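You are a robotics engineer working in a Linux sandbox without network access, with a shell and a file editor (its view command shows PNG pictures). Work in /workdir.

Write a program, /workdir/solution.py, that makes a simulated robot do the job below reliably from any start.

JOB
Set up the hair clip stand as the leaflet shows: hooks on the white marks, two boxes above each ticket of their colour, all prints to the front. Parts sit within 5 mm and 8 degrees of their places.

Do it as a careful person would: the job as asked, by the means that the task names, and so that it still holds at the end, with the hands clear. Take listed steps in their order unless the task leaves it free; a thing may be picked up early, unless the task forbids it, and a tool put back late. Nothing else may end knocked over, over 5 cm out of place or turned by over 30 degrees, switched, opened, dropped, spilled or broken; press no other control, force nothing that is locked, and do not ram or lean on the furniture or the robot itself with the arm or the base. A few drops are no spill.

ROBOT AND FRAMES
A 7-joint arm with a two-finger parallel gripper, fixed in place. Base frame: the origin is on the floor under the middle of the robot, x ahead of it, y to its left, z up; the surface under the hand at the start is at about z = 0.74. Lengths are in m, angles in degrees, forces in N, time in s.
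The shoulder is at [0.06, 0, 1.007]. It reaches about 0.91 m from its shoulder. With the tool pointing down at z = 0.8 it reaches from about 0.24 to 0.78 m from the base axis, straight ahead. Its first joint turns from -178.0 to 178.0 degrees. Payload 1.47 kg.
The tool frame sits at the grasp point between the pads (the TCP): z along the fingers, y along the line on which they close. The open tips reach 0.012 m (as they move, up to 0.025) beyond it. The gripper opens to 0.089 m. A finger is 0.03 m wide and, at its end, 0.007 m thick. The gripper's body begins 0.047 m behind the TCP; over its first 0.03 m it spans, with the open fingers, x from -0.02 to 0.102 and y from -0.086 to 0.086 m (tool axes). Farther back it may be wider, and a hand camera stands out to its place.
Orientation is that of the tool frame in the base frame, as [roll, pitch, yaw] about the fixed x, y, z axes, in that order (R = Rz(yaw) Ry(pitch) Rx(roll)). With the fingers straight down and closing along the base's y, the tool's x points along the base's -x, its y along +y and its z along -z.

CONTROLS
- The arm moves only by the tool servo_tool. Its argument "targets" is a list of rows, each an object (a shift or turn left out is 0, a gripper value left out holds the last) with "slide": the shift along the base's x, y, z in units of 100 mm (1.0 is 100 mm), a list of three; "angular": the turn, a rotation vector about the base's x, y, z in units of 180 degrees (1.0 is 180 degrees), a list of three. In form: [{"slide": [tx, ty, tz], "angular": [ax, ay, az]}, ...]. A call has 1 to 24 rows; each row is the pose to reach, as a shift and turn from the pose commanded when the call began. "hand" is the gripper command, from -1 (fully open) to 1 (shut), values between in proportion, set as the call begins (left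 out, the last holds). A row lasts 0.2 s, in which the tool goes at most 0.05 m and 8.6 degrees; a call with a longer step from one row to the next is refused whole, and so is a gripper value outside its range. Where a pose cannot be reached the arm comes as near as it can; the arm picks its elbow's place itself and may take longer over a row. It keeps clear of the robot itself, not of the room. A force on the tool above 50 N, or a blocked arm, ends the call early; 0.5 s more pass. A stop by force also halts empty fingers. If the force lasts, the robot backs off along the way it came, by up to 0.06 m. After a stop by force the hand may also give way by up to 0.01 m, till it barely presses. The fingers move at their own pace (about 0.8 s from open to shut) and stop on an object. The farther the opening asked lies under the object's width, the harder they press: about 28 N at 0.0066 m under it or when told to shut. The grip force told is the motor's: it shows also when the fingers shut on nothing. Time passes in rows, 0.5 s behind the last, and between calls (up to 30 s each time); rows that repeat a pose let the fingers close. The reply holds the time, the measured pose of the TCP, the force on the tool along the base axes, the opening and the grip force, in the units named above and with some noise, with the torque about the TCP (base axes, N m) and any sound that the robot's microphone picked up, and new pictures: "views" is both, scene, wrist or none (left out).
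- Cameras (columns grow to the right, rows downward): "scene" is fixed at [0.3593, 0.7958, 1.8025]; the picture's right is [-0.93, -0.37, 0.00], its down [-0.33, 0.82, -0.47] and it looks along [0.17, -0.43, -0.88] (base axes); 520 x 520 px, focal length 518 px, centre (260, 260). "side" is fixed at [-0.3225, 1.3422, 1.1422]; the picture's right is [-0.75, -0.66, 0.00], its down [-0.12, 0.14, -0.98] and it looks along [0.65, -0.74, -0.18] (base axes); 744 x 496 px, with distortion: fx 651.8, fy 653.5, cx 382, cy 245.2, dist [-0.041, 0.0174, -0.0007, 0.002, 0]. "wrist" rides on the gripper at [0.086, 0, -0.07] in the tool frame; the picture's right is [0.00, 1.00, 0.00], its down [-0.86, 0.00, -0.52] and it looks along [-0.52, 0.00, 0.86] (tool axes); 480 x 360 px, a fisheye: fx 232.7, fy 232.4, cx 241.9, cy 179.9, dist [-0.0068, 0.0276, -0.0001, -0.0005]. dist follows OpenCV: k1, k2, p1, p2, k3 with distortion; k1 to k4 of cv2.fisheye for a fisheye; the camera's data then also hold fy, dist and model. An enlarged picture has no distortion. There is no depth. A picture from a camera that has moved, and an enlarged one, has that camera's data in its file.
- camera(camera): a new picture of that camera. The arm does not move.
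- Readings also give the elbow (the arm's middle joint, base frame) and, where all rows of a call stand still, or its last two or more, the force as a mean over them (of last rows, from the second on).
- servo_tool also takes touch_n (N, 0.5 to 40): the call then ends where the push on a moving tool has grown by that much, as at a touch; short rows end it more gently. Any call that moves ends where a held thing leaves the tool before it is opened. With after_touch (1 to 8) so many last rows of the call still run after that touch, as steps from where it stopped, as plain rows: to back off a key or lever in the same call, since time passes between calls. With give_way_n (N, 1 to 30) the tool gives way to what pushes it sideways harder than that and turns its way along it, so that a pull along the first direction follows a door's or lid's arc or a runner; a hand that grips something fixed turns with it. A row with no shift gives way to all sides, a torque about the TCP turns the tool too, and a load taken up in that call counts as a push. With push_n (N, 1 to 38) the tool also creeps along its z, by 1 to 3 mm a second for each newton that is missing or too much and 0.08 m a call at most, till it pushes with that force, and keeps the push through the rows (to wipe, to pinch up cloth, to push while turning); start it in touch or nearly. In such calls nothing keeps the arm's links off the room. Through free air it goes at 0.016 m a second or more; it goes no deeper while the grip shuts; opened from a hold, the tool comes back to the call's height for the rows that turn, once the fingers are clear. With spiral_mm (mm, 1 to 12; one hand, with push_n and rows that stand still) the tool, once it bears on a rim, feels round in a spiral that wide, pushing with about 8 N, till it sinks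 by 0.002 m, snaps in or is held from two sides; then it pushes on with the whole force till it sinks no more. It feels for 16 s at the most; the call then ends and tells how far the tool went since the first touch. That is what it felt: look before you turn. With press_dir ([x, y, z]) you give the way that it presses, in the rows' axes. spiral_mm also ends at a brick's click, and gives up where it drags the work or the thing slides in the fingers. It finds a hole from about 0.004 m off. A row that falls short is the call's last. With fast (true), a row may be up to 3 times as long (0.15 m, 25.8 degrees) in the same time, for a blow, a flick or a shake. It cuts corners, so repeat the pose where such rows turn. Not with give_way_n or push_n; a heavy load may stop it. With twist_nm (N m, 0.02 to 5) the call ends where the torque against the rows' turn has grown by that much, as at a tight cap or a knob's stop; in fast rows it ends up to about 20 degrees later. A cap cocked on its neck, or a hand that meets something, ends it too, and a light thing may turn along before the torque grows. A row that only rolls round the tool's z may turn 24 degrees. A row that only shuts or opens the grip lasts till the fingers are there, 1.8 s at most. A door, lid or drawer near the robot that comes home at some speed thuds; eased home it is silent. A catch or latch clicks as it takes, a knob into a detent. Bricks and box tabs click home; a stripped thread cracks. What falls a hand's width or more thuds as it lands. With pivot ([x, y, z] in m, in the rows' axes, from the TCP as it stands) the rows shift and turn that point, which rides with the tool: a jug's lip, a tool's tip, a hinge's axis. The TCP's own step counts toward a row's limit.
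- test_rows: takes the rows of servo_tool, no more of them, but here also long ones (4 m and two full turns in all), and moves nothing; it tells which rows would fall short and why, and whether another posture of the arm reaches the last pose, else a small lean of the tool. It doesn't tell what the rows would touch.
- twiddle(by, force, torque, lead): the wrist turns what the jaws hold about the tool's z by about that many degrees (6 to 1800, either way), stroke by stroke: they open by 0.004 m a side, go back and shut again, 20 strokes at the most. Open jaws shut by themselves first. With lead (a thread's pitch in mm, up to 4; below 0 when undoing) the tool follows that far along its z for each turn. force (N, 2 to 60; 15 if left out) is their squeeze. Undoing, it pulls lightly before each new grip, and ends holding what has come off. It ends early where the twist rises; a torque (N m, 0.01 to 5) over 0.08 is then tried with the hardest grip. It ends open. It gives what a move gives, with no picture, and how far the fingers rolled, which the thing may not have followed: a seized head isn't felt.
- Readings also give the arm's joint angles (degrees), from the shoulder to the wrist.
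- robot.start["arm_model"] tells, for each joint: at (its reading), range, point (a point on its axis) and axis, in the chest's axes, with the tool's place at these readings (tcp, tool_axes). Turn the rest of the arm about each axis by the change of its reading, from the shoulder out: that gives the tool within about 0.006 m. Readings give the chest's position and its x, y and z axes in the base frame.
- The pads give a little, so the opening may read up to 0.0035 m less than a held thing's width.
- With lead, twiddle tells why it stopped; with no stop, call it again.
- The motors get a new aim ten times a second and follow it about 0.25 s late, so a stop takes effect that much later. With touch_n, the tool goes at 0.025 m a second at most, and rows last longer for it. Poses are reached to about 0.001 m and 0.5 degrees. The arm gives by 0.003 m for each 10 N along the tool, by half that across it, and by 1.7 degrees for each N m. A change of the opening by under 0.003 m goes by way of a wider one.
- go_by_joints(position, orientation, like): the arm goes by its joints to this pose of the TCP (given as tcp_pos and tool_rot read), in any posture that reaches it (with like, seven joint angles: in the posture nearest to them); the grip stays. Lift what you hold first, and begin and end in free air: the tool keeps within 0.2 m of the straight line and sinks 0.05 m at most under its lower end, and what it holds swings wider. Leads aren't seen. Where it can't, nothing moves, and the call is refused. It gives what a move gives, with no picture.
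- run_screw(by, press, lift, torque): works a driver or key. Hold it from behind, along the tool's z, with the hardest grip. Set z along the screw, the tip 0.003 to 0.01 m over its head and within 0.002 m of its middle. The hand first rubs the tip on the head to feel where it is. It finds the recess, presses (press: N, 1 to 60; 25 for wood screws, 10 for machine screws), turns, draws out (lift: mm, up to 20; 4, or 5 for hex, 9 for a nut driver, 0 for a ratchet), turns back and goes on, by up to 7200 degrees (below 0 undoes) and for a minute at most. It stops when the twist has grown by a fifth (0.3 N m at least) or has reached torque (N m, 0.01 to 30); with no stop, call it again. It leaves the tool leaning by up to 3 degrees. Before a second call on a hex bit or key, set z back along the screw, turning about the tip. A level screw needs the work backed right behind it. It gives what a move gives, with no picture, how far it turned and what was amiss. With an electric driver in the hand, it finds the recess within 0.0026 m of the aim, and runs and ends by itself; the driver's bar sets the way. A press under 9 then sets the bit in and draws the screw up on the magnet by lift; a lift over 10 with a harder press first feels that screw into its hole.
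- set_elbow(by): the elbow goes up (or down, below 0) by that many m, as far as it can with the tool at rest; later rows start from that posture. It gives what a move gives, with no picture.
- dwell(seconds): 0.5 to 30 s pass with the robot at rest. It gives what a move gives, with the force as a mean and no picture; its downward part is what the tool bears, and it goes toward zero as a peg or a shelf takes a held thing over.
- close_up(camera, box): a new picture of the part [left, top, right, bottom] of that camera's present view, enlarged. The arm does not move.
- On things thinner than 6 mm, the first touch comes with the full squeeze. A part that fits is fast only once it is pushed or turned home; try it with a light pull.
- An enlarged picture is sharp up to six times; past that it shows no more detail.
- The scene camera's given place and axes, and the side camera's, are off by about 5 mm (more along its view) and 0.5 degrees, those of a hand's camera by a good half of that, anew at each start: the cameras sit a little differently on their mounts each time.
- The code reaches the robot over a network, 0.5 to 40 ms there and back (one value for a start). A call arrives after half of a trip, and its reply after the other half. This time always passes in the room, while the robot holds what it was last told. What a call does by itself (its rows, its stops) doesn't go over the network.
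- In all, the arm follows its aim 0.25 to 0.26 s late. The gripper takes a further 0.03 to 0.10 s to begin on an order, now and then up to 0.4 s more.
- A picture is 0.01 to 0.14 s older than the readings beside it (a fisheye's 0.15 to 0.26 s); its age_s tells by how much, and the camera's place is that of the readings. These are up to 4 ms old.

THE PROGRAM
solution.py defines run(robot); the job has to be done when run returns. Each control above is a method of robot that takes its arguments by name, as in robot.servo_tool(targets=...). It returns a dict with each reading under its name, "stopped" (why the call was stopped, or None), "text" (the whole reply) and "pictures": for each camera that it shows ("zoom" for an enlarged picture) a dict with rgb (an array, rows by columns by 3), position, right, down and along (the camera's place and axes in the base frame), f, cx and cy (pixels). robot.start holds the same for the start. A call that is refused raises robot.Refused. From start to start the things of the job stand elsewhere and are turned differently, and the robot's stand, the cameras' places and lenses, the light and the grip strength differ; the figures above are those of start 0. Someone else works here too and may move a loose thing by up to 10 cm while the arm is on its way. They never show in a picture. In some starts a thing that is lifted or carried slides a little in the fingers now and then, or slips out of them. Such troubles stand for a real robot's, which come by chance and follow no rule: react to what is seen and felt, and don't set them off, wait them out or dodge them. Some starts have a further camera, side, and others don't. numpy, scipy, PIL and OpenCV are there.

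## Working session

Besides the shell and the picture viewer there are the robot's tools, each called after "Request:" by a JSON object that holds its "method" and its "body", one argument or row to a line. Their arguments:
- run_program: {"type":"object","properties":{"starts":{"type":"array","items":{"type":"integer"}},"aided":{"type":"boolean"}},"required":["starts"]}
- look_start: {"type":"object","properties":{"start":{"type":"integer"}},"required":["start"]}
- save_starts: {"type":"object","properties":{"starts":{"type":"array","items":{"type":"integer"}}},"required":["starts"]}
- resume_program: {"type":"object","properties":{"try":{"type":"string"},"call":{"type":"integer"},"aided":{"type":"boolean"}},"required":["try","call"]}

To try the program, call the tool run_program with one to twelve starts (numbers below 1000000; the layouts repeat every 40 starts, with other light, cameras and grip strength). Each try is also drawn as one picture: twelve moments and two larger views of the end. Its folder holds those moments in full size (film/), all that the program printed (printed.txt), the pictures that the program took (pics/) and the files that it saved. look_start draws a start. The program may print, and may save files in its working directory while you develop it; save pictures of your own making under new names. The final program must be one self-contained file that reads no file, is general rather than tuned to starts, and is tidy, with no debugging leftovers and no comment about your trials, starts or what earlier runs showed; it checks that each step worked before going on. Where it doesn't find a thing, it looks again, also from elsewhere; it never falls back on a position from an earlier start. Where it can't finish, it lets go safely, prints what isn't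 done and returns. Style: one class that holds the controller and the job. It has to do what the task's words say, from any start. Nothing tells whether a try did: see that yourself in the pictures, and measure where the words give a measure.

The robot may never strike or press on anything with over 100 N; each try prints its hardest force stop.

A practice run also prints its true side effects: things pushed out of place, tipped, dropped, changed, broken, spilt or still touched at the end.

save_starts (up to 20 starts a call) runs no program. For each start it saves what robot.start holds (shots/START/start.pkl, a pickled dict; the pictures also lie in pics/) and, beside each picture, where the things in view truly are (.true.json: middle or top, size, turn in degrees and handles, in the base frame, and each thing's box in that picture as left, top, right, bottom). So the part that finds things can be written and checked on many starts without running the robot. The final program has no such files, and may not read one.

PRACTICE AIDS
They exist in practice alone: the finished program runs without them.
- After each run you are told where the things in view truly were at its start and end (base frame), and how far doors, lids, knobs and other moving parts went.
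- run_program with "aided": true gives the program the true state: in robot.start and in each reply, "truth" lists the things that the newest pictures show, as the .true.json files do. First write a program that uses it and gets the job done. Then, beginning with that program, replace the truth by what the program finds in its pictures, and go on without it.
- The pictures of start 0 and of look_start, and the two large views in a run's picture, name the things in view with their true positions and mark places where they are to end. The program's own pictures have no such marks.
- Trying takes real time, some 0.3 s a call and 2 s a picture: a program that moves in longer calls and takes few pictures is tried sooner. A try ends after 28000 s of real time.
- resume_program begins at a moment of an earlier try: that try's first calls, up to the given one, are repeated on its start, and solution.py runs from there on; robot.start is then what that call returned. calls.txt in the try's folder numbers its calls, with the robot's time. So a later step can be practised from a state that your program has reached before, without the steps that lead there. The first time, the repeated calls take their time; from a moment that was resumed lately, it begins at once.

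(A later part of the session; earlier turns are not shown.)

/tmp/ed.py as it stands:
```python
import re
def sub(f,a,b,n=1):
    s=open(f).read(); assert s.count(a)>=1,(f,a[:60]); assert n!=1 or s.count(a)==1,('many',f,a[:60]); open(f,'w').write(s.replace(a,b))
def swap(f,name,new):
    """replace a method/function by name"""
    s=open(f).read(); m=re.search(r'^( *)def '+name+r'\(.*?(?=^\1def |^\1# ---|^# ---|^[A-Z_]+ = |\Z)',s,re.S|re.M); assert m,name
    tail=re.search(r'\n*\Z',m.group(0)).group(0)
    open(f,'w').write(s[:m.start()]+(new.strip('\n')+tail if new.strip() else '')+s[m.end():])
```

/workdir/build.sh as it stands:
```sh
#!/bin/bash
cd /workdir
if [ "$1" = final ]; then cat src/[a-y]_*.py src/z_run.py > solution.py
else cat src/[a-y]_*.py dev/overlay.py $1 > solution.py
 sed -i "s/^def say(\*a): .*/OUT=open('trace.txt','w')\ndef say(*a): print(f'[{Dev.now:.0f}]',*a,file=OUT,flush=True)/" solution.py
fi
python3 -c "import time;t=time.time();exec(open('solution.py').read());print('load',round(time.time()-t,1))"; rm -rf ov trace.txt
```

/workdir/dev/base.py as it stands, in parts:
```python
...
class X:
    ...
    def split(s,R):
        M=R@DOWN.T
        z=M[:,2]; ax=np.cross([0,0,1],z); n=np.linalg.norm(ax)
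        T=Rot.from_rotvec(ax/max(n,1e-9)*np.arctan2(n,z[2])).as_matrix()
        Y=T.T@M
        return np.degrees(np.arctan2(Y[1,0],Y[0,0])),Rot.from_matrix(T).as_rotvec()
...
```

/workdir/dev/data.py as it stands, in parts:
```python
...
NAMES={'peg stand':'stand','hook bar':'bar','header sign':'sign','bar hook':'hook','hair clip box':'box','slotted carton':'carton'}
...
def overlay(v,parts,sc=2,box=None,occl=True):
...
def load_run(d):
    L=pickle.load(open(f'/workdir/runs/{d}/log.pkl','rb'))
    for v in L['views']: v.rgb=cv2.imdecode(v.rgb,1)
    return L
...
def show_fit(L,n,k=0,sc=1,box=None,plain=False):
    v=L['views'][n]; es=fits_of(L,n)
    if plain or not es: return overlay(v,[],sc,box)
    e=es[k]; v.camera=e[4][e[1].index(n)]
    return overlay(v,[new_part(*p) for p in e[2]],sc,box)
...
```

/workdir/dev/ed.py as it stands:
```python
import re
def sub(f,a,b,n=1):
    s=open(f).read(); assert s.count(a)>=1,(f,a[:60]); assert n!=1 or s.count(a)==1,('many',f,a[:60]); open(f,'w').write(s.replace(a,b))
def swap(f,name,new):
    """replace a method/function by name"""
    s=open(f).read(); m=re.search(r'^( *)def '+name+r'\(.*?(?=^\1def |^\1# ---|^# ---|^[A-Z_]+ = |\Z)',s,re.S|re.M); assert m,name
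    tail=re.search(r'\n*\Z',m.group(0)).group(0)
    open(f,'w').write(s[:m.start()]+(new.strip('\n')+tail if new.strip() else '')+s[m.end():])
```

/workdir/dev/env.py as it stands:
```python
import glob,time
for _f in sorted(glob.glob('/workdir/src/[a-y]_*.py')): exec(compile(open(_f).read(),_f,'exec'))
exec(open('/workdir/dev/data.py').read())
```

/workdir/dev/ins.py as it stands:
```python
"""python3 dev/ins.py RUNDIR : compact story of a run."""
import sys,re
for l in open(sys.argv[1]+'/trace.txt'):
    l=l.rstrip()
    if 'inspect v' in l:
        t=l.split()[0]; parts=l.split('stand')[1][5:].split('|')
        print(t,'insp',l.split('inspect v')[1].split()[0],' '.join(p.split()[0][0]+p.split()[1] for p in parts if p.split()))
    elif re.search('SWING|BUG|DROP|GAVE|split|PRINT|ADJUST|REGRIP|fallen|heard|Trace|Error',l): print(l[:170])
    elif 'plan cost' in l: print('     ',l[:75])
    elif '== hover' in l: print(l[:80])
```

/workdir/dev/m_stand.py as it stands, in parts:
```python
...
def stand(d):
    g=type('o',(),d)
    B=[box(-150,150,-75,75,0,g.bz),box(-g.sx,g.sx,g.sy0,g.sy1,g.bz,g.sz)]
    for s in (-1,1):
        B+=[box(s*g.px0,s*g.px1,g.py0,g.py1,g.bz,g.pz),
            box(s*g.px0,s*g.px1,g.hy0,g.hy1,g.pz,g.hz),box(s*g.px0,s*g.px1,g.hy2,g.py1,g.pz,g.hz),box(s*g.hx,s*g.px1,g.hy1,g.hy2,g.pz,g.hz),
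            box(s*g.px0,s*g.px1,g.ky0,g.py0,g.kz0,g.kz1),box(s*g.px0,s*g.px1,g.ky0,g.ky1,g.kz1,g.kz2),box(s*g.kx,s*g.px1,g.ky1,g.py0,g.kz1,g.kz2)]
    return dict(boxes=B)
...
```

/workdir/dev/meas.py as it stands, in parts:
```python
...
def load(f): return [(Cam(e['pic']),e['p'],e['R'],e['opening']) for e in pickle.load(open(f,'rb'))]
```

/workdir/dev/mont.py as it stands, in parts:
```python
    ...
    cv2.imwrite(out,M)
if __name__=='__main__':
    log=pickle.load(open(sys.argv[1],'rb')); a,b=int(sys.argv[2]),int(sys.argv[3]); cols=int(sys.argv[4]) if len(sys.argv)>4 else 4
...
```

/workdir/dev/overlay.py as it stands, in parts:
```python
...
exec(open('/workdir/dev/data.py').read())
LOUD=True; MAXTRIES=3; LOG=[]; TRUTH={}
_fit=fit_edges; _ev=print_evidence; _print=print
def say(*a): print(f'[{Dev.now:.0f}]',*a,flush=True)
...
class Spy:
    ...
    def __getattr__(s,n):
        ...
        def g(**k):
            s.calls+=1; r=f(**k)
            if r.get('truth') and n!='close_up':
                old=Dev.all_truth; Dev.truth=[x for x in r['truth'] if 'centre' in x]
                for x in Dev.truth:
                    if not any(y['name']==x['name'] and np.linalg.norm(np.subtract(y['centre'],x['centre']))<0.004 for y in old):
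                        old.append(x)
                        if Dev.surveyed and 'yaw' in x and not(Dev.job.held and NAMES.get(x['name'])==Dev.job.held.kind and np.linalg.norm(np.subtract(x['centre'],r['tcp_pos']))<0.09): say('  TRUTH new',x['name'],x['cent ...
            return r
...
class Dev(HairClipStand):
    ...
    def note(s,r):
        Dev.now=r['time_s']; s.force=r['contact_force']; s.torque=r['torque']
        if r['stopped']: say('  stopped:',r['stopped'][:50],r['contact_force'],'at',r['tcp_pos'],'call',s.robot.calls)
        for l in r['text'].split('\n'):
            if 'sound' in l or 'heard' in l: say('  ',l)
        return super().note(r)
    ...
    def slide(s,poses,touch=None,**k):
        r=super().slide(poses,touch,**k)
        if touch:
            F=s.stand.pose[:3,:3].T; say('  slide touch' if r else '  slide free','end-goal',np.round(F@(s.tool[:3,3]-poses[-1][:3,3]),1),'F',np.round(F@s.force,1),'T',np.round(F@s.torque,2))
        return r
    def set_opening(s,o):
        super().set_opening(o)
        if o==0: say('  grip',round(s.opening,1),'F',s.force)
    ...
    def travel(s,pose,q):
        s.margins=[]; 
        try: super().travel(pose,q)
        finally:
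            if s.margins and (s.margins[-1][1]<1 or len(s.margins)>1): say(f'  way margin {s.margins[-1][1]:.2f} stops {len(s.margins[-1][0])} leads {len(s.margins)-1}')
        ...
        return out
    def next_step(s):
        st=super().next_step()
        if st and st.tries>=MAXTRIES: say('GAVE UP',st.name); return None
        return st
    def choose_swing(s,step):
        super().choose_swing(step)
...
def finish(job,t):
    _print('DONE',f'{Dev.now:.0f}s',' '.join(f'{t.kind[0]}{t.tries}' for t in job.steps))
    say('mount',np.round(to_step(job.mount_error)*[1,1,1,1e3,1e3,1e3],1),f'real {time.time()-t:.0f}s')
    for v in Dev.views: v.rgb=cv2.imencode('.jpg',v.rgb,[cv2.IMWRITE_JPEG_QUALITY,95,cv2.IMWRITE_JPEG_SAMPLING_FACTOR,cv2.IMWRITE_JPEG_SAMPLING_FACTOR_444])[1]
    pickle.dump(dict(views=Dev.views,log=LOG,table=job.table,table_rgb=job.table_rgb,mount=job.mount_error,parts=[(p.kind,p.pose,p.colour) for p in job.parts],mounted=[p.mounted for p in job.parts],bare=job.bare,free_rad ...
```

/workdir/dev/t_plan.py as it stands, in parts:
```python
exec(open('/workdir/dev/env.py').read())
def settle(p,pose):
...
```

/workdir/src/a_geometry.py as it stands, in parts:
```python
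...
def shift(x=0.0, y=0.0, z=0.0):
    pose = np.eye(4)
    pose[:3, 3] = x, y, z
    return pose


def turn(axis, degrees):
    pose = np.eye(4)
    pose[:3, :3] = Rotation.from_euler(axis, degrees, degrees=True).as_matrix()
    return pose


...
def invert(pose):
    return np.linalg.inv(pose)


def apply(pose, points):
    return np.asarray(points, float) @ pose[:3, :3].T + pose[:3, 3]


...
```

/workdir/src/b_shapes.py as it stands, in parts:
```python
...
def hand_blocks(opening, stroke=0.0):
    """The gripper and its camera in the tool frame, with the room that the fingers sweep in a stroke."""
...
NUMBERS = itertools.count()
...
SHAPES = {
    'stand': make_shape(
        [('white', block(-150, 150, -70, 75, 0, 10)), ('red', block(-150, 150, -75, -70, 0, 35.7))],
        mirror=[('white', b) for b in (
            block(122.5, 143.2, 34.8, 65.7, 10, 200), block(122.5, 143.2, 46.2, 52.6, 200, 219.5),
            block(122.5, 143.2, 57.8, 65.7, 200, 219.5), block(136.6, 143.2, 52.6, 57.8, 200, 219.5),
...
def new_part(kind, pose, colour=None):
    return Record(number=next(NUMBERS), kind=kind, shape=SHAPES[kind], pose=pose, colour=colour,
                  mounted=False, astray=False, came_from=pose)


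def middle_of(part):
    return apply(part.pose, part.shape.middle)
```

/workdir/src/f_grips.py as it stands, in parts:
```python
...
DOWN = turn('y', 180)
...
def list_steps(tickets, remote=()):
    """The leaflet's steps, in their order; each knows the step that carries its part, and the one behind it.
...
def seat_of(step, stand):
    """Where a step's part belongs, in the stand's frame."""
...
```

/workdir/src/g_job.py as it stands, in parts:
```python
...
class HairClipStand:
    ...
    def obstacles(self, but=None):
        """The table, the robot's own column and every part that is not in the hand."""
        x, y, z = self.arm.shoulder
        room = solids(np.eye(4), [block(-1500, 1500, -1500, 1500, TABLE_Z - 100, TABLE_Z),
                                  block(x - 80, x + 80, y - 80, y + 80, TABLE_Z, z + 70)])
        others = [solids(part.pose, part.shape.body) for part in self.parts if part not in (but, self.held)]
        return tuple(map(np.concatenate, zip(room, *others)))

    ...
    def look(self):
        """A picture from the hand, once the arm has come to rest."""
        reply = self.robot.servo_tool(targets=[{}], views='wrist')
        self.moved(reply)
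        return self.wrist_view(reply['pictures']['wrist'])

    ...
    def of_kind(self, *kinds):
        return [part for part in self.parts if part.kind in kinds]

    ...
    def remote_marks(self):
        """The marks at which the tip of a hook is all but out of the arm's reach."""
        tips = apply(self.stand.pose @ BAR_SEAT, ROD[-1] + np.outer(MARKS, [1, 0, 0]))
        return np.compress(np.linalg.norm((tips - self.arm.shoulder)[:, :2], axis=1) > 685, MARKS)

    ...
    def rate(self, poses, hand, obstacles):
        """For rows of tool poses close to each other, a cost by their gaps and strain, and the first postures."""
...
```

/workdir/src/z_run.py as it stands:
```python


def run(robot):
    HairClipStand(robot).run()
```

```bash
cd /workdir; for s in 29 32; do echo == $s; python3 dev/ins.py runs/026_start$s; done
```

```text
== 29
[78] == hover bar [287.9 447.6 751.5] [-0.  -0.  92.8] s=0.90/698 call 41
      [86] plan cost 0.9 [-0.  0. 20.] [ 0.  0. -1.] [ 63.  17.   0. 120.  -0.  4
[91] PRINT the bar slipped out of the fingers
[105] insp 21 
[117] fallen bar [272.1 455.5 743.5] [99.  -0.2 93.5] s=0.78/798 c=0.37 ERR [ 8.4 -0.4  0.7] y-87 t90 v 25 3
[138] fallen bar [272.9 447.1 745.8] [-119.3   -0.1  -86.4] s=0.70/1819 c=0.56 ERR [-0.1 -2.  -0.1] y-87 t90 v 25 7
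[138] == REGRIP bar [272.9 447.1 745.8] [ 60.7  -0.1 -86.4] s=0.70/1819
[138] PRINT there is no way to grip the bar
[158] insp 32 
[170] fallen bar [272.1 447.2 745.3] [103.9   0.1  93.4] s=0.86/765 c=0.40 ERR [ 0.2  1.2 -0.2] y-87 t90 v 36 3
[190] fallen bar [272.3 447.1 744.5] [88.2 -0.  93.5] s=0.83/1842 c=0.40 ERR [0.1 0.5 0.3] y-87 t90 v 36 7
[190] == hover bar [272.3 447.1 744.5] [ 91.8   0.  -86.5] s=0.83/1842 call 95
      [202] plan cost 10.5 [ 0. 25. -0.] [-0. -1.  0.] [ 65.  15.   0. 123.  -2. 
[235] PRINT the bar did not go in
[258] insp 49 
[258] GAVE UP bar
[258] PRINT Not done: the bar is not in its place.
[258] PRINT Not done: the hook over the purple ticket is not in its place.
[258] PRINT Not done: the hook over the pink ticket is not in its place.
[258] PRINT Not done: the hook over the orange ticket is not in its place.
[258] PRINT Not done: the rear purple box is not in its place.
[258] PRINT Not done: the rear pink box is not in its place.
[258] PRINT Not done: the rear orange box is not in its place.
[258] PRINT Not done: the front purple box is not in its place.
[258] PRINT Not done: the front pink box is not in its place.
[258] PRINT Not done: the front orange box is not in its place.
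[258] PRINT Not done: the sign is not in its place.
== 32
[82] == hover bar [610.6 470.9 752.7] [  0.1  -0.2 -88.9] s=0.82/1265 call 43
      [94] plan cost 1.4 [ 3.  0. 21.] [-0.17  0.   -0.98] [ 37.  55.   0.  59.  
[104]   split jump [ 38.  49.  -2.  39.  10.  87. 126.] [29. 19. -1. 72.  1. 83.  2.]
[104]   split jump [ 38.  49.  -2.  39.  10.  87. 126.] [34. 34. -2. 55.  5. 85. 64.]
[106]   split jump [33. 34.  0. 55.  4. 85. 65.] [29. 19. -1. 72.  1. 83.  2.]
[108]   split jump [27. 20.  2. 71. -0. 84.  2.] [  20.  -10.    0.  105.   -8.   80. -122.]
[129] insp 25 b-1.2
[129] == hover hook [401.9 435.7 776.1] [  0.4  -0.1 -27.8] s=0.80/320 call 78
      [134] plan cost 4.8 [-0.  0. 14.] [ 0.  0. -1.] [53. 29.  0. 95.  0. 56. 80
[142] PRINT the hook slipped out of the fingers
[158] insp 33 b-1.2
[169] == hover hook [402.2 435.5 775.6] [  1.2   0.8 -28. ] s=0.82/278 call 106
      [179] plan cost 5.1 [-0.  0. 14.] [ 0.  0. -1.] [52. 28.  0. 96.  1. 54. 79
[185] PRINT the hook slipped out of the fingers
[201] insp 44 b-1.1
[212] fallen hook [400.8 433.2 770.2] [ 39.    0.2 -25.7] s=0.83/306 c=0.77 ERR [0.2 3.1 1.6] y-26 t38 v 50 3
[233] fallen hook [400.5 432.5 769.2] [ 37.5  -0.2 -26.1] s=0.79/690 c=0.83 ERR [0.2 1.9 1.3] y-26 t38 v 50 7
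[233] == hover hook [400.5 432.5 769.2] [ 37.5  -0.2 -26.1] s=0.79/690 call 140
      [244] plan cost 13.1 [-0.  0. 17.] [ 0.  0. -1.] [ 58.   9.   0. 133.  87. 
[252]   split jump [ 55.  17.   4. 126.  89.   2.  -4.] [ 45.  11.   3. 119.  66.  23. -35.]
[254]   split jump [ 46.  11.   2. 119.  67.  24. -35.] [ 35.   5.   2. 113.  44.  44. -66.]
[273] insp 63 b-1.1 h1.9
[273] == hover hook [499.  384.4 775.9] [  0.3  -1.  -28.2] s=0.84/311 call 171
      [278] plan cost 5.3 [-0.  0. 14.] [ 0.  0. -1.] [43. 34.  0. 87. -1. 58. 72
[306] insp 73 b-1.1 h1.8 h2.4
[306] == ADJUST hook
[306] == hover hook [577.3  91.1 902.1] [ -0.2  -0.1 142.9] s=0.36/286 call 196
      [310] plan cost 6.5 [-0.  0. 14.] [ 0.  0. -1.] [   7.    4.    0.  108.   
[331] insp 79 b-1.1 h1.8 h-0.0
[331] == REGRIP hook [447.5 388.4 754.8] [ 16.7   0.2 -33.6] s=0.83/320
[331] == hover hook [447.5 388.4 754.8] [ 16.7   0.2 -33.6] s=0.83/320 call 217
      [337] plan cost 5.5 [ 0. -5.  4.] [-0.   -0.17 -0.98] [ 45.  23.   0. 110. 
[362] == hover hook [350.3 360.  750.8] [ 9.6 -0.  -0.2] s=0.75/376 call 238
      [367] plan cost 3.6 [-0.  0. 14.] [ 0.  0. -1.] [  51.    8.    0.  131.   
[403] insp 94 b-1.1 h1.9 h-0.1 h-0.6
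[403] == hover box/purple [ 496.9 -100.6  794.4] [  0.   -0.  -91.5] s=0.70/424 
      [412] plan cost 1.1 [-0. -3. 67.] [ 0.  0. -1.] [-13.   3.   0. 131.  -0.  
[448] insp 104 b-1.1 h1.9 h-0.2 h-0.7 b-1.4
[448] == hover box/pink [408.7 -98.3 794.4] [  0.    0.  -91.6] s=0.84/380 call 
      [457] plan cost 3.0 [-0.  3. 81.] [ 0.  0. -1.] [-16. -13.   0. 146.  -0.  
[470]    heard: thud
[470] PRINT the box slipped out of the fingers
[482] insp 110 b-1.1 h1.9 h-0.1 h-0.8 b-1.4
[498] fallen box/pink [513.2 -20.5 771.8] [-96.1 -46.9  72.2] s=0.57/220 c=0.41 ERR [ 22.3 -10.9  -2.2] y77 t90 v 114 3
[516] fallen box/pink [510.8 -26.4 748.8] [  89.7   -0.4 -103.2] s=0.80/837 c=0.44 ERR [-0.8  0.8 -0.6] y77 t90 v 114 7
[516] == REGRIP box/pink [510.8 -26.4 748.8] [-89.7   0.4  76.8] s=0.80/837
[516] PRINT there is no way to grip the box
[533] insp 121 b-1.1 h1.9 h-0.1 h-0.7 b-1.4
[551] fallen box/pink [511.3 -26.4 749.4] [  89.5   -0.3 -103.6] s=0.78/537 c=0.75 ERR [-0.9  1.4 -1.1] y77 t90 v 125 3
[569] fallen box/pink [511.  -26.3 748.8] [  89.8   -0.2 -103.5] s=0.79/1135 c=0.75 ERR [-0.9  0.8 -0.8] y77 t90 v 125 7
[569] == REGRIP box/pink [511.  -26.3 748.8] [-89.8   0.2  76.5] s=0.79/1135
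[569] PRINT there is no way to grip the box
[584] insp 132 b-1.1 h2.0 h0.2 h-0.5 b-1.5
[584] GAVE UP rear pink box
[584] PRINT Not done: the rear pink box is not in its place.
[584] PRINT Not done: the rear orange box is not in its place.
[584] PRINT Not done: the front purple box is not in its place.
[584] PRINT Not done: the front pink box is not in its place.
[584] PRINT Not done: the front orange box is not in its place.
[584] PRINT Not done: the sign is not in its place.
```

```bash
cd /workdir && sed -n '/\[78\] == hover/,/\[258\]/p' runs/026_start29/trace.txt | cut -c1-180 | head -70; grep -n -B8 "hook slipped" runs/026_start32/trace.txt | cut -c1-180
```

```text
[78] == hover bar [287.9 447.6 751.5] [-0.  -0.  92.8] s=0.90/698 call 41
[86]   fit bar [288.2 447.3 751.5] [-0.  -0.  92.6] s=0.71/399 d [-0.3 -0.3  0. ] [-0.   0.  -0.2] v [19, 20] ERR [-0.7 -0.2  0.5] y-87 t0
[86] plan cost 0.9 [-0.  0. 20.] [ 0.  0. -1.] [ 63.  17.   0. 120.  -0.  44. -30.]
[88]   slide free end-goal [ 0.3 -0.4  0. ] F [ 0.2  0.7 -0.8] T [-0.02  0.02  0.02]
[89]   grip 8.0 F [-0.1, 0.3, 0.6]
[89]   TRUTH new hook bar [0.272, 0.447, 0.744] -87.0 90
[91] PRINT the bar slipped out of the fingers
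[95]   slide free end-goal [-0.4 -1.   0.3] F [-0.2 -0.7  0.1] T [ 0.01 -0.03  0.02]
[105]   inspect v 21 stand 0.85 
[105]    errs 
[117] found no bar
[117] fallen bar [272.1 455.5 743.5] [99.  -0.2 93.5] s=0.78/798 c=0.37 ERR [ 8.4 -0.4  0.7] y-87 t90 v 25 3
[138] found no bar
[138] fallen bar [272.9 447.1 745.8] [-119.3   -0.1  -86.4] s=0.70/1819 c=0.56 ERR [-0.1 -2.  -0.1] y-87 t90 v 25 7
[138] == REGRIP bar [272.9 447.1 745.8] [ 60.7  -0.1 -86.4] s=0.70/1819
[138] PRINT there is no way to grip the bar
[149]   slide free end-goal [-0.2 -0.5 -0.7] F [0.2 0.8 0.4] T [-0.01  0.01 -0.01]
[158]   inspect v 32 stand 0.77 
[158]    errs 
[170] found no bar
[170] fallen bar [272.1 447.2 745.3] [103.9   0.1  93.4] s=0.86/765 c=0.40 ERR [ 0.2  1.2 -0.2] y-87 t90 v 36 3
[190] found no bar
[190] fallen bar [272.3 447.1 744.5] [88.2 -0.  93.5] s=0.83/1842 c=0.40 ERR [0.1 0.5 0.3] y-87 t90 v 36 7
[190] == hover bar [272.3 447.1 744.5] [ 91.8   0.  -86.5] s=0.83/1842 call 95
[202]   fit bar [272.8 446.9 744.5] [ 91.8   0.  -86.6] s=0.89/380 d [ 0.2 -0.  -0.5] [ 0.  -0.1  0. ] v [43, 44] ERR [ 0.1  0.5 -0.8] y-87 t90
[202] plan cost 10.5 [ 0. 25. -0.] [-0. -1.  0.] [ 65.  15.   0. 123.  -2.  41. -26.]
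[205]   slide free end-goal [ 0.5 -0.   0. ] F [-0.4 -0.2  0.4] T [0.02 0.02 0.02]
[206]   grip 21.7 F [-0.8, -0.2, 4.5]
[213]   fit bar [ 462.9  167.1 1096.2] [ 0.1  0.1 30.4] s=0.82/228 d [-1.1 -0.5  0.2] [0.  0.1 0.2] v [45, 46] ERR [-0.9  0.6  0.2] y30 t2
[213]   fit stand [469.7 152.6 850.1] [-0.  -0.  30.9] s=0.88/96 d [-2.8  1.7  0. ] [ 0.  -0.   0.3] v [45] ERR [-3.6  0.6  0.1] y31 t0
[215]   fit bar [460.8 167.7 966. ] [ 0.  0. 31.] s=0.95/228 d [ 0.5 -0.4  0.1] [ 0.  -0.1  0.1] v [47, 48] ERR [-0.3 -0.1  0. ] y31 t3
[215]   fit stand [470.9 153.3 850.1] [-0.  -0.  30.8] s=0.90/96 d [ 1.5 -0.1 -0. ] [ 0.  0. -0.] v [47, 48] ERR [-2.1  0.5  0.1] y31 t0
[217]   stopped: stopped in row 5: the force on the tool changed by [0.9, -2.2, -0.5] at [0.4431, 0.201, 0.9179] call 112
[217]   slide touch end-goal [ 0.  -1.2 18.4] F [-0.4 -2.4 -0.5] T [ 0.   -0.01 -0.02]
[221]   stopped: stopped in row 5: the force on the tool changed by [-0.4, -1.4, 1.3] at [0.443, 0.2012, 0.9178] call 115
[221]   slide touch end-goal [ 0.1 -2.1 18.3] F [-1.1 -1.   1.3] T [ 0.05  0.01 -0.03]
[224]   stopped: stopped in row 5: the force on the tool changed by [0.4, -0.9, -0.2] at [0.4432, 0.2011, 0.9176] call 118
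[224]   slide touch end-goal [ 0.2  0.1 18.1] F [-0.1 -1.  -0.2] T [ 0.03 -0.04  0.02]
[227]   trim [ 0.5 -1.2 -0.2] [ 0.6 -1.1  0.2]
[229]   stopped: stopped in row 5: the force on the tool changed by [-0.5, -0.8, 0.4] at [0.4432, 0.2016, 0.9175] call 123
[229]   slide touch end-goal [ 0.4 -3.1 18. ] F [-0.8 -0.4  0.4] T [ 0.03 -0.02 -0.02]
[232]   stopped: stopped in row 5: the force on the tool changed by [-0.8, 0.8, 0.0] at [0.4437, 0.2013, 0.9181] call 126
[232]   slide touch end-goal [ 0.7  1.2 18.6] F [-0.3  1.1  0. ] T [ 0.01 -0.04  0.05]
[235] PRINT the bar did not go in
[244]   trim [-0.5 -0.6 -0. ] [-0.6  0.9  0.5]
[246]   stopped: stopped in row 6: the force on the tool changed by [0.4, 0.2, 1.6] at [0.4807, 0.3609, 0.7703] call 135
[246]   slide touch end-goal [0.8 1.1 3.9] F [ 0.4 -0.   1.6] T [ 0.1   0.2  -0.01]
[258]   inspect v 49 stand 0.86 
54-[129] == hover hook [401.9 435.7 776.1] [  0.4  -0.1 -27.8] s=0.80/320 call 78
55-[134]   fit hook [401.9 434.9 776.1] [  0.4  -0.1 -27.7] s=0.71/234 d [ 0.3 -0.7  0. ] [0.  0.  0.1] v [31, 32] ERR [0.4 1.3 3.1] y-28 t1
56-[134] plan cost 4.8 [-0.  0. 14.] [ 0.  0. -1.] [53. 29.  0. 95.  0. 56. 80.]
57-[136]   trim [ 0.6  0.4 -0. ] [-0.1 -0.9  0.1]
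58-[138]   slide free end-goal [ 0.8  0.9 -0.1] F [-0.2  0.1 -0.1] T [ 0.03  0.03 -0.01]
59-[139]   trim [-1.1 -0.2 -0.1] [ 0.4 -0.2 -0.1]
60-[140]   grip 15.8 F [-0.3, 1.0, 0.0]
61-[142]   stopped: stopped in row 5: the held thing left the tool; th [0.1, -0.1, -0.3] at [0.4212, 0.4702, 0.8645] call 89
62:[142] PRINT the hook slipped out of the fingers
--
69-[169] found hook [402.2 435.5 775.6] [  1.2   0.8 -28. ] s=0.82/278 c=1.18 v 39 ERR [-0.5  1.5  2.5] y-28 t1
70-[169] == hover hook [402.2 435.5 775.6] [  1.2   0.8 -28. ] s=0.82/278 call 106
71-[179]   fit hook [402.3 435.3 775.6] [  1.2   0.8 -28.4] s=0.75/234 d [ 0.5 -0.1  0. ] [ 0.  -0.  -0.4] v [42, 43] ERR [-0.4  1.4  2.5] y-28 t1
72-[179] plan cost 5.1 [-0.  0. 14.] [ 0.  0. -1.] [52. 28.  0. 96.  1. 54. 79.]
73-[181]   slide free end-goal [ 0.2 -2.4  1.6] F [ 0.1 -0.2  0.1] T [-0.   -0.01 -0.01]
74-[182]   trim [1.2 2.  1.6] [-0.4  0.   0.2]
75-[183]   grip 15.5 F [0.3, -0.2, 0.0]
76-[183]   TRUTH new bar hook [0.4, 0.432, 0.767] -26.0 38
77:[185] PRINT the hook slipped out of the fingers
```

```bash
cd /workdir && cat dev/mont.py; cat > /tmp/s.py <<'EOF'
exec(open('/workdir/dev/env.py').read())
def sheet(d,ns,cols=3,plain=False,sc=1):
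    L=load_run(d); ims=[]
    for n in ns:
        im=show_fit(L,n,-1,plain=plain,sc=sc); im=cv2.resize(im,(480*sc,int(480*sc*im.shape[0]/im.shape[1]))); im=cv2.copyMakeBorder(im,0,max(0,360*sc-im.shape[0]),0,0,0)[:480*sc]
        cv2.putText(im,str(n),(5,20),0,0.7,(255,255,0),2); ims.append(im)
    h=max(i.shape[0] for i in ims); ims=[cv2.copyMakeBorder(i,0,h-i.shape[0],0,0,0) for i in ims]
    while len(ims)%cols: ims.append(0*ims[0])
    cv2.imwrite('/workdir/v/a.png',np.vstack([np.hstack(ims[i:i+cols]) for i in range(0,len(ims),cols)]))
if __name__=='__main__': sheet(sys.argv[1],list(map(int,sys.argv[2].split(','))),plain=len(sys.argv)>3)
EOF
cp /tmp/s.py dev/sheet.py; python3 dev/sheet.py 026_start29 36,38,40,43,45,47 p; cp v/a.png v/b.png;  python3 dev/sheet.py 026_start32 125,126,127,128,129,130 p
```

```text
import sys,pickle,cv2,numpy as np
def mont(ims,cols,out,w=None):
    H=max(i.shape[0] for i in ims); W=max(i.shape[1] for i in ims)
    ims=[cv2.copyMakeBorder(i,0,H-i.shape[0],0,W-i.shape[1],0) for i in ims]
    while len(ims)%cols: ims.append(ims[0]*0)
    M=np.vstack([np.hstack(ims[i:i+cols]) for i in range(0,len(ims),cols)])
    if w: M=cv2.resize(M,(w,int(M.shape[0]*w/M.shape[1])),interpolation=cv2.INTER_AREA)
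    cv2.imwrite(out,M)
if __name__=='__main__':
    log=pickle.load(open(sys.argv[1],'rb')); a,b=int(sys.argv[2]),int(sys.argv[3]); cols=int(sys.argv[4]) if len(sys.argv)>4 else 4
    ims=[]
    for i,e in list(enumerate(log))[a:b]:
        im=e['pic']['rgb'][:,:,::-1].copy(); cv2.putText(im,f"{i} {e['tag']}",(3,14),0,0.5,(0,255,255),1); ims.append(im)
    mont(ims,cols,'v/m.png')
```

View /workdir/v/b.png

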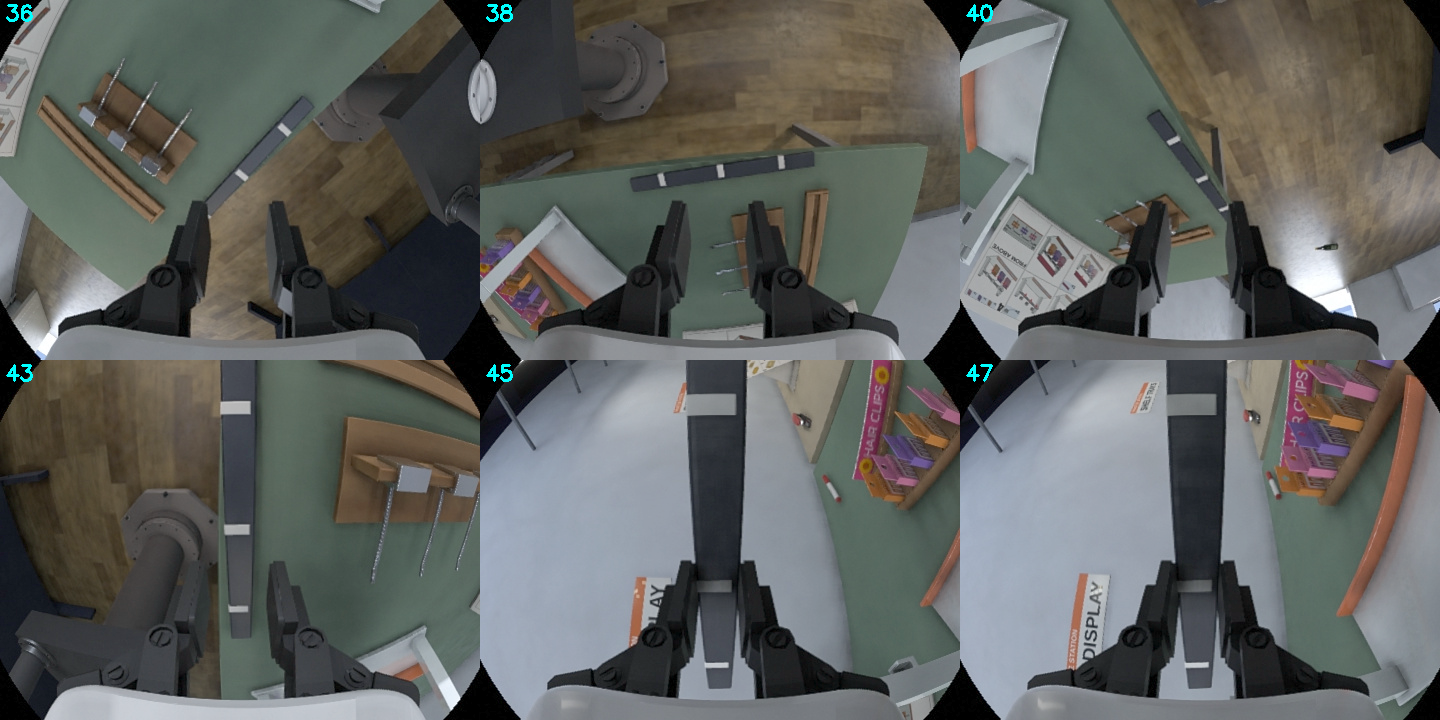

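View /workdir/v/a.png

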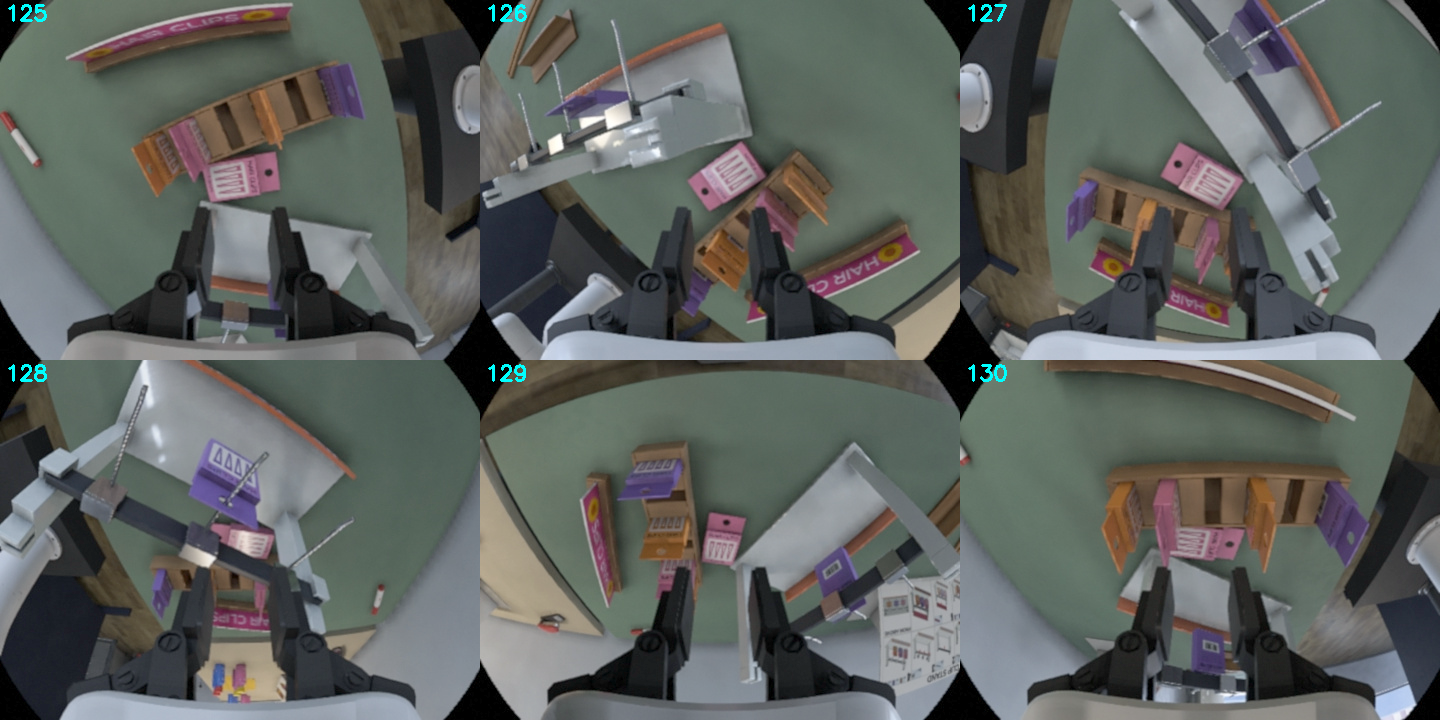

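```bash
cd /workdir && python3 - <<'EOF'
exec(open('dev/ed.py').read())
sub('dev/overlay.py',"""    def next_step(s):
        st=super().next_step()
""","""    def next_step(s):
        if s.robot.calls not in STATES:
            STATES[s.robot.calls]=pickle.dumps({k:v for k,v in vars(s).items() if k not in('robot','bare','free_radius','margins')}); say('STATE',s.robot.calls)
        st=super().next_step()
""")
sub('dev/overlay.py',"LOG=[]; TRUTH={}","LOG=[]; TRUTH={}; STATES={}")
sub('dev/overlay.py',"truth=Dev.all_truth)","truth=Dev.all_truth,states=STATES)")
EOF
cat > dev/x_resume.py <<'EOF'

# ---- practice only: go on from a moment of an earlier try
def restore(robot,cls=Dev):
    global NUMBERS
    d,call=open('/workdir/dev/resume.txt').read().split()[:2]; call=int(call)
    L=pickle.load(open(f'/workdir/runs/{d}/log.pkl','rb')); NUMBERS=itertools.count(100000+1000*int(d[:3]))
    s=Dev.job=cls.__new__(cls); s.robot=Spy(robot); s.robot.calls=call; Dev.surveyed=True
    s.bare,s.free_radius=L['bare'],L['free_radius']
    if call in L.get('states',{}):
        vars(s).update(pickle.loads(L['states'][call]))
        for p in s.parts: p.shape=SHAPES[p.kind]
    else:
        s.arm,s.table,s.table_rgb,s.mount_error=L['arm'],L['table'],L['table_rgb'],L['mount']
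        v=L['views'][0]; s.camera_on_tool=invert(v.tool)@v.given
        s.step=s.in_work=s.held=s.held_width=s.hold=None; s.parts=[new_part(*p) for p in L['parts']]
        for p,m in zip(s.parts,L['mounted']): p.mounted=m
        s.stand,=s.of_kind('stand')
        t=[l for l in open(f'/workdir/runs/{d}/trace.txt') if 'tickets' in l][0]; c=eval(t.split('tickets')[1]); s.steps=list_steps({0.:c[0],-85.:c[1],85.:c[2]},s.remote_marks())
        for st in s.steps:
            if st.base and not st.base.part: continue
            seat=s.stand.pose@seat_of(st,s.stand)
            st.part=next((p for p in s.of_kind(st.kind) if p.mounted and np.linalg.norm(middle_of(p)-apply(seat,p.shape.middle))<12),None)
        e=[e for e in L['log'] if e[0]=='fallen' and e[2]]
        if e: s.last_fallen=new_part(*e[-1][2][0]); next(st for st in s.steps if not st.part).trail=[middle_of(s.last_fallen)]
    for st in s.steps: st.tries=0
    s.note(s.robot.servo_tool(targets=[{}])); s.aim=s.tool
    return s
def run(robot):
    t=time.time(); job=restore(robot)
    try: job.run()
    except Exception: say(traceback.format_exc()); _print('CRASH',traceback.format_exc()[-200:])
    finish(job,t)
EOF
cat > dev/x_dragtest.py <<'EOF'
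exec(open('/workdir/dev/x_resume.py').read())
def run(robot):
    t=time.time(); s=restore(robot); p=s.last_fallen; s.parts.append(p); s.step=s.next_step()
    def truth():
        s.look(); return [(x['centre'],x['yaw']) for x in Dev.truth if NAMES.get(x['name'])==p.kind and np.linalg.norm(np.multiply(x['centre'],1000)-middle_of(p))<90 and x['tilt']>45]
    try:
        s.set_opening(0)
        for force,move,lean in ((2,[-25,6,0],0),(4,[-20,6,0],0),(8,[-15,0,0],0),(4,[-15,0,0],30)):
            top=apply(p.pose,[0,0,40])+[0,0,8]
            P=np.array([shift(*top)@turn('y',-lean)@turn('z',y)@DOWN@shift(z=-25-6) for y in range(0,360,15)])
            c,q=s.rate(np.stack([P@shift(z=-60),P,shift(*move)@P],1),hand_blocks(0),s.obstacles()); i=c.argmin(); _print('cost',c[i])
            if np.isinf(c[i]): continue
            s.travel(P[i]@shift(z=-60),q[i]); _print(truth())
            s.slide([P[i]]); s.slide([shift(z=-15)@P[i]],touch=1.5,pace=4); _print('touch',s.tool[:3,3]-P[i][:3,3],s.force)
            rows=[{}]*3+[{'slide':list(np.multiply(move,k/8)/100)} for k in range(1,9)]
            r=s.robot.servo_tool(targets=rows+rows[-1:]*2,push_n=force,press_dir=[0,0,-1]); s.note(r); s.aim=s.tool
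            _print(r['text'][:330].replace('\n','; '))
            s.slide([shift(z=10)@s.aim,shift(z=10)@s.aim@shift(z=-60)]); T=truth(); _print(force,move,T)
            if T: p.pose=shift(*(np.multiply(T[0][0],1000)-middle_of(p))*[1,1,0])@p.pose
    except Exception: _print('CRASH',traceback.format_exc()[-400:])
    finish(s,t)
EOF
echo "026_start32 368" > dev/resume.txt; tail -2 runs/026_start32/calls.txt | cut -c1-200; ./build.sh dev/x_dragtest.py
```

```text
364 584.4 s servo_tool
365 584.4 s close_up
load 1.6
```

Request:
{"method": "resume_program", "body": {
  "try": "026_start32",
  "call": 368,
  "aided": true
}}

```text
refused: call: 1 to 365 in that try
```

```bash
cd /workdir && python3 - <<'EOF'
exec(open('dev/ed.py').read())
sub('dev/overlay.py',"s.calls+=1; r=f(**k)","r=f(**k); s.calls+=1")
EOF
echo "026_start32 365" > dev/resume.txt; ./build.sh dev/x_dragtest.py
```

```text
load 1.7
```

Request:
{"method": "resume_program", "body": {
  "try": "026_start32",
  "call": 365,
  "aided": true
}}

```text
start 32: the program ran to its end; ended at 584 s after 2 calls; force stops 0; side effects: hung pink is still touched; picture: runs/027_start32/film.png
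truly, at the start (base frame, m): peg stand middle [0.504, 0.133, 0.85], turned 143.0 degrees; hook bar middle [0.61, 0.471, 0.751], turned -89.0 degrees; header sign middle [0.508, -0.239, 0.775], turned 164.0 degrees; bar hook middle [0.401, 0.434, 0.773], turned -28.0 degrees; hair clip box middle [0.408, -0.098, 0.794], turned -92.0 degrees; hair clip box middle [0.54, -0.102, 0.794], turned -92.0 degrees; bar hook middle [0.447, 0.387, 0.752], turned -34.0 degrees; hair clip box middle [0.364, -0.097, 0.794], turned -92.0 degrees; hair clip box middle [0.496, -0.101, 0.794], turned -92.0 degrees; bar hook middle [0.499, 0.383, 0.773], turned -28.0 degrees; hair clip box middle [0.452, -0.1, 0.794], turned -92.0 degrees; hair clip box middle [0.584, -0.103, 0.794], turned -92.0 degrees; hook holder middle [0.464, 0.436, 0.762], turned -28.0 degrees
truly, at the end (base frame, m): peg stand middle [0.504, 0.133, 0.85], turned 143.0 degrees; hook bar middle [0.488, 0.108, 0.901], turned 143.0 degrees; header sign middle [0.508, -0.239, 0.775], turned 164.0 degrees; bar hook middle [0.499, 0.15, 0.9], turned 143.0 degrees; hair clip box middle [0.478, 0.176, 1.015], turned 46.0 degrees; hair clip box middle [0.54, -0.102, 0.794], turned -91.0 degrees; bar hook middle [0.443, 0.192, 0.9], turned 143.0 degrees; hair clip box middle [0.364, -0.097, 0.794], turned -92.0 degrees; hair clip box middle [0.525, 0.188, 0.8], turned 141.0 degrees; bar hook middle [0.582, 0.089, 0.9], turned 143.0 degrees; hair clip box middle [0.452, -0.1, 0.794], turned -92.0 degrees; hair clip box middle [0.584, -0.103, 0.794], turned -92.0 degrees; hook holder middle [0.465, 0.437, 0.762], turned -28.0 degrees; slotted carton middle [0.474, -0.1, 0.756], turned -92.0 degrees
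cost inf
cost inf
cost inf
cost inf
DONE 584s b0 h0 h0 h0 b0 b0 b0 b0 b0 b0 s0
```

```bash
cd /workdir; ls runs | tail -3; cat runs/027_start32/trace.txt | head; sed -n 1,12p runs/026_start32/calls.txt
```

```text
026_start32
026_start36
027_start32
[0]   TRUTH new peg stand [0.504, 0.133, 0.85] 143.0 0
[0]   TRUTH new hook bar [0.488, 0.108, 0.901] 143.0 0
[0]   TRUTH new header sign [0.508, -0.239, 0.775] 164.0 0
[0]   TRUTH new bar hook [0.499, 0.15, 0.9] 143.0 2
[0]   TRUTH new hair clip box [0.478, 0.176, 1.015] 46.0 45
[0]   TRUTH new hair clip box [0.54, -0.102, 0.794] -91.0 0
[0]   TRUTH new bar hook [0.443, 0.192, 0.9] 143.0 2
[0]   TRUTH new hair clip box [0.364, -0.097, 0.794] -92.0 0
[0]   TRUTH new hair clip box [0.525, 0.188, 0.8] 141.0 0
[0]   TRUTH new bar hook [0.582, 0.089, 0.9] 143.0 2
1 3.5 s go_by_joints
2 4.2 s servo_tool
3 5.5 s go_by_joints
4 6.2 s servo_tool
5 7.5 s go_by_joints
6 8.2 s servo_tool
7 9.6 s go_by_joints
8 10.3 s servo_tool
9 11.5 s go_by_joints
10 12.2 s servo_tool
11 17.0 s go_by_joints
12 17.8 s servo_tool
```

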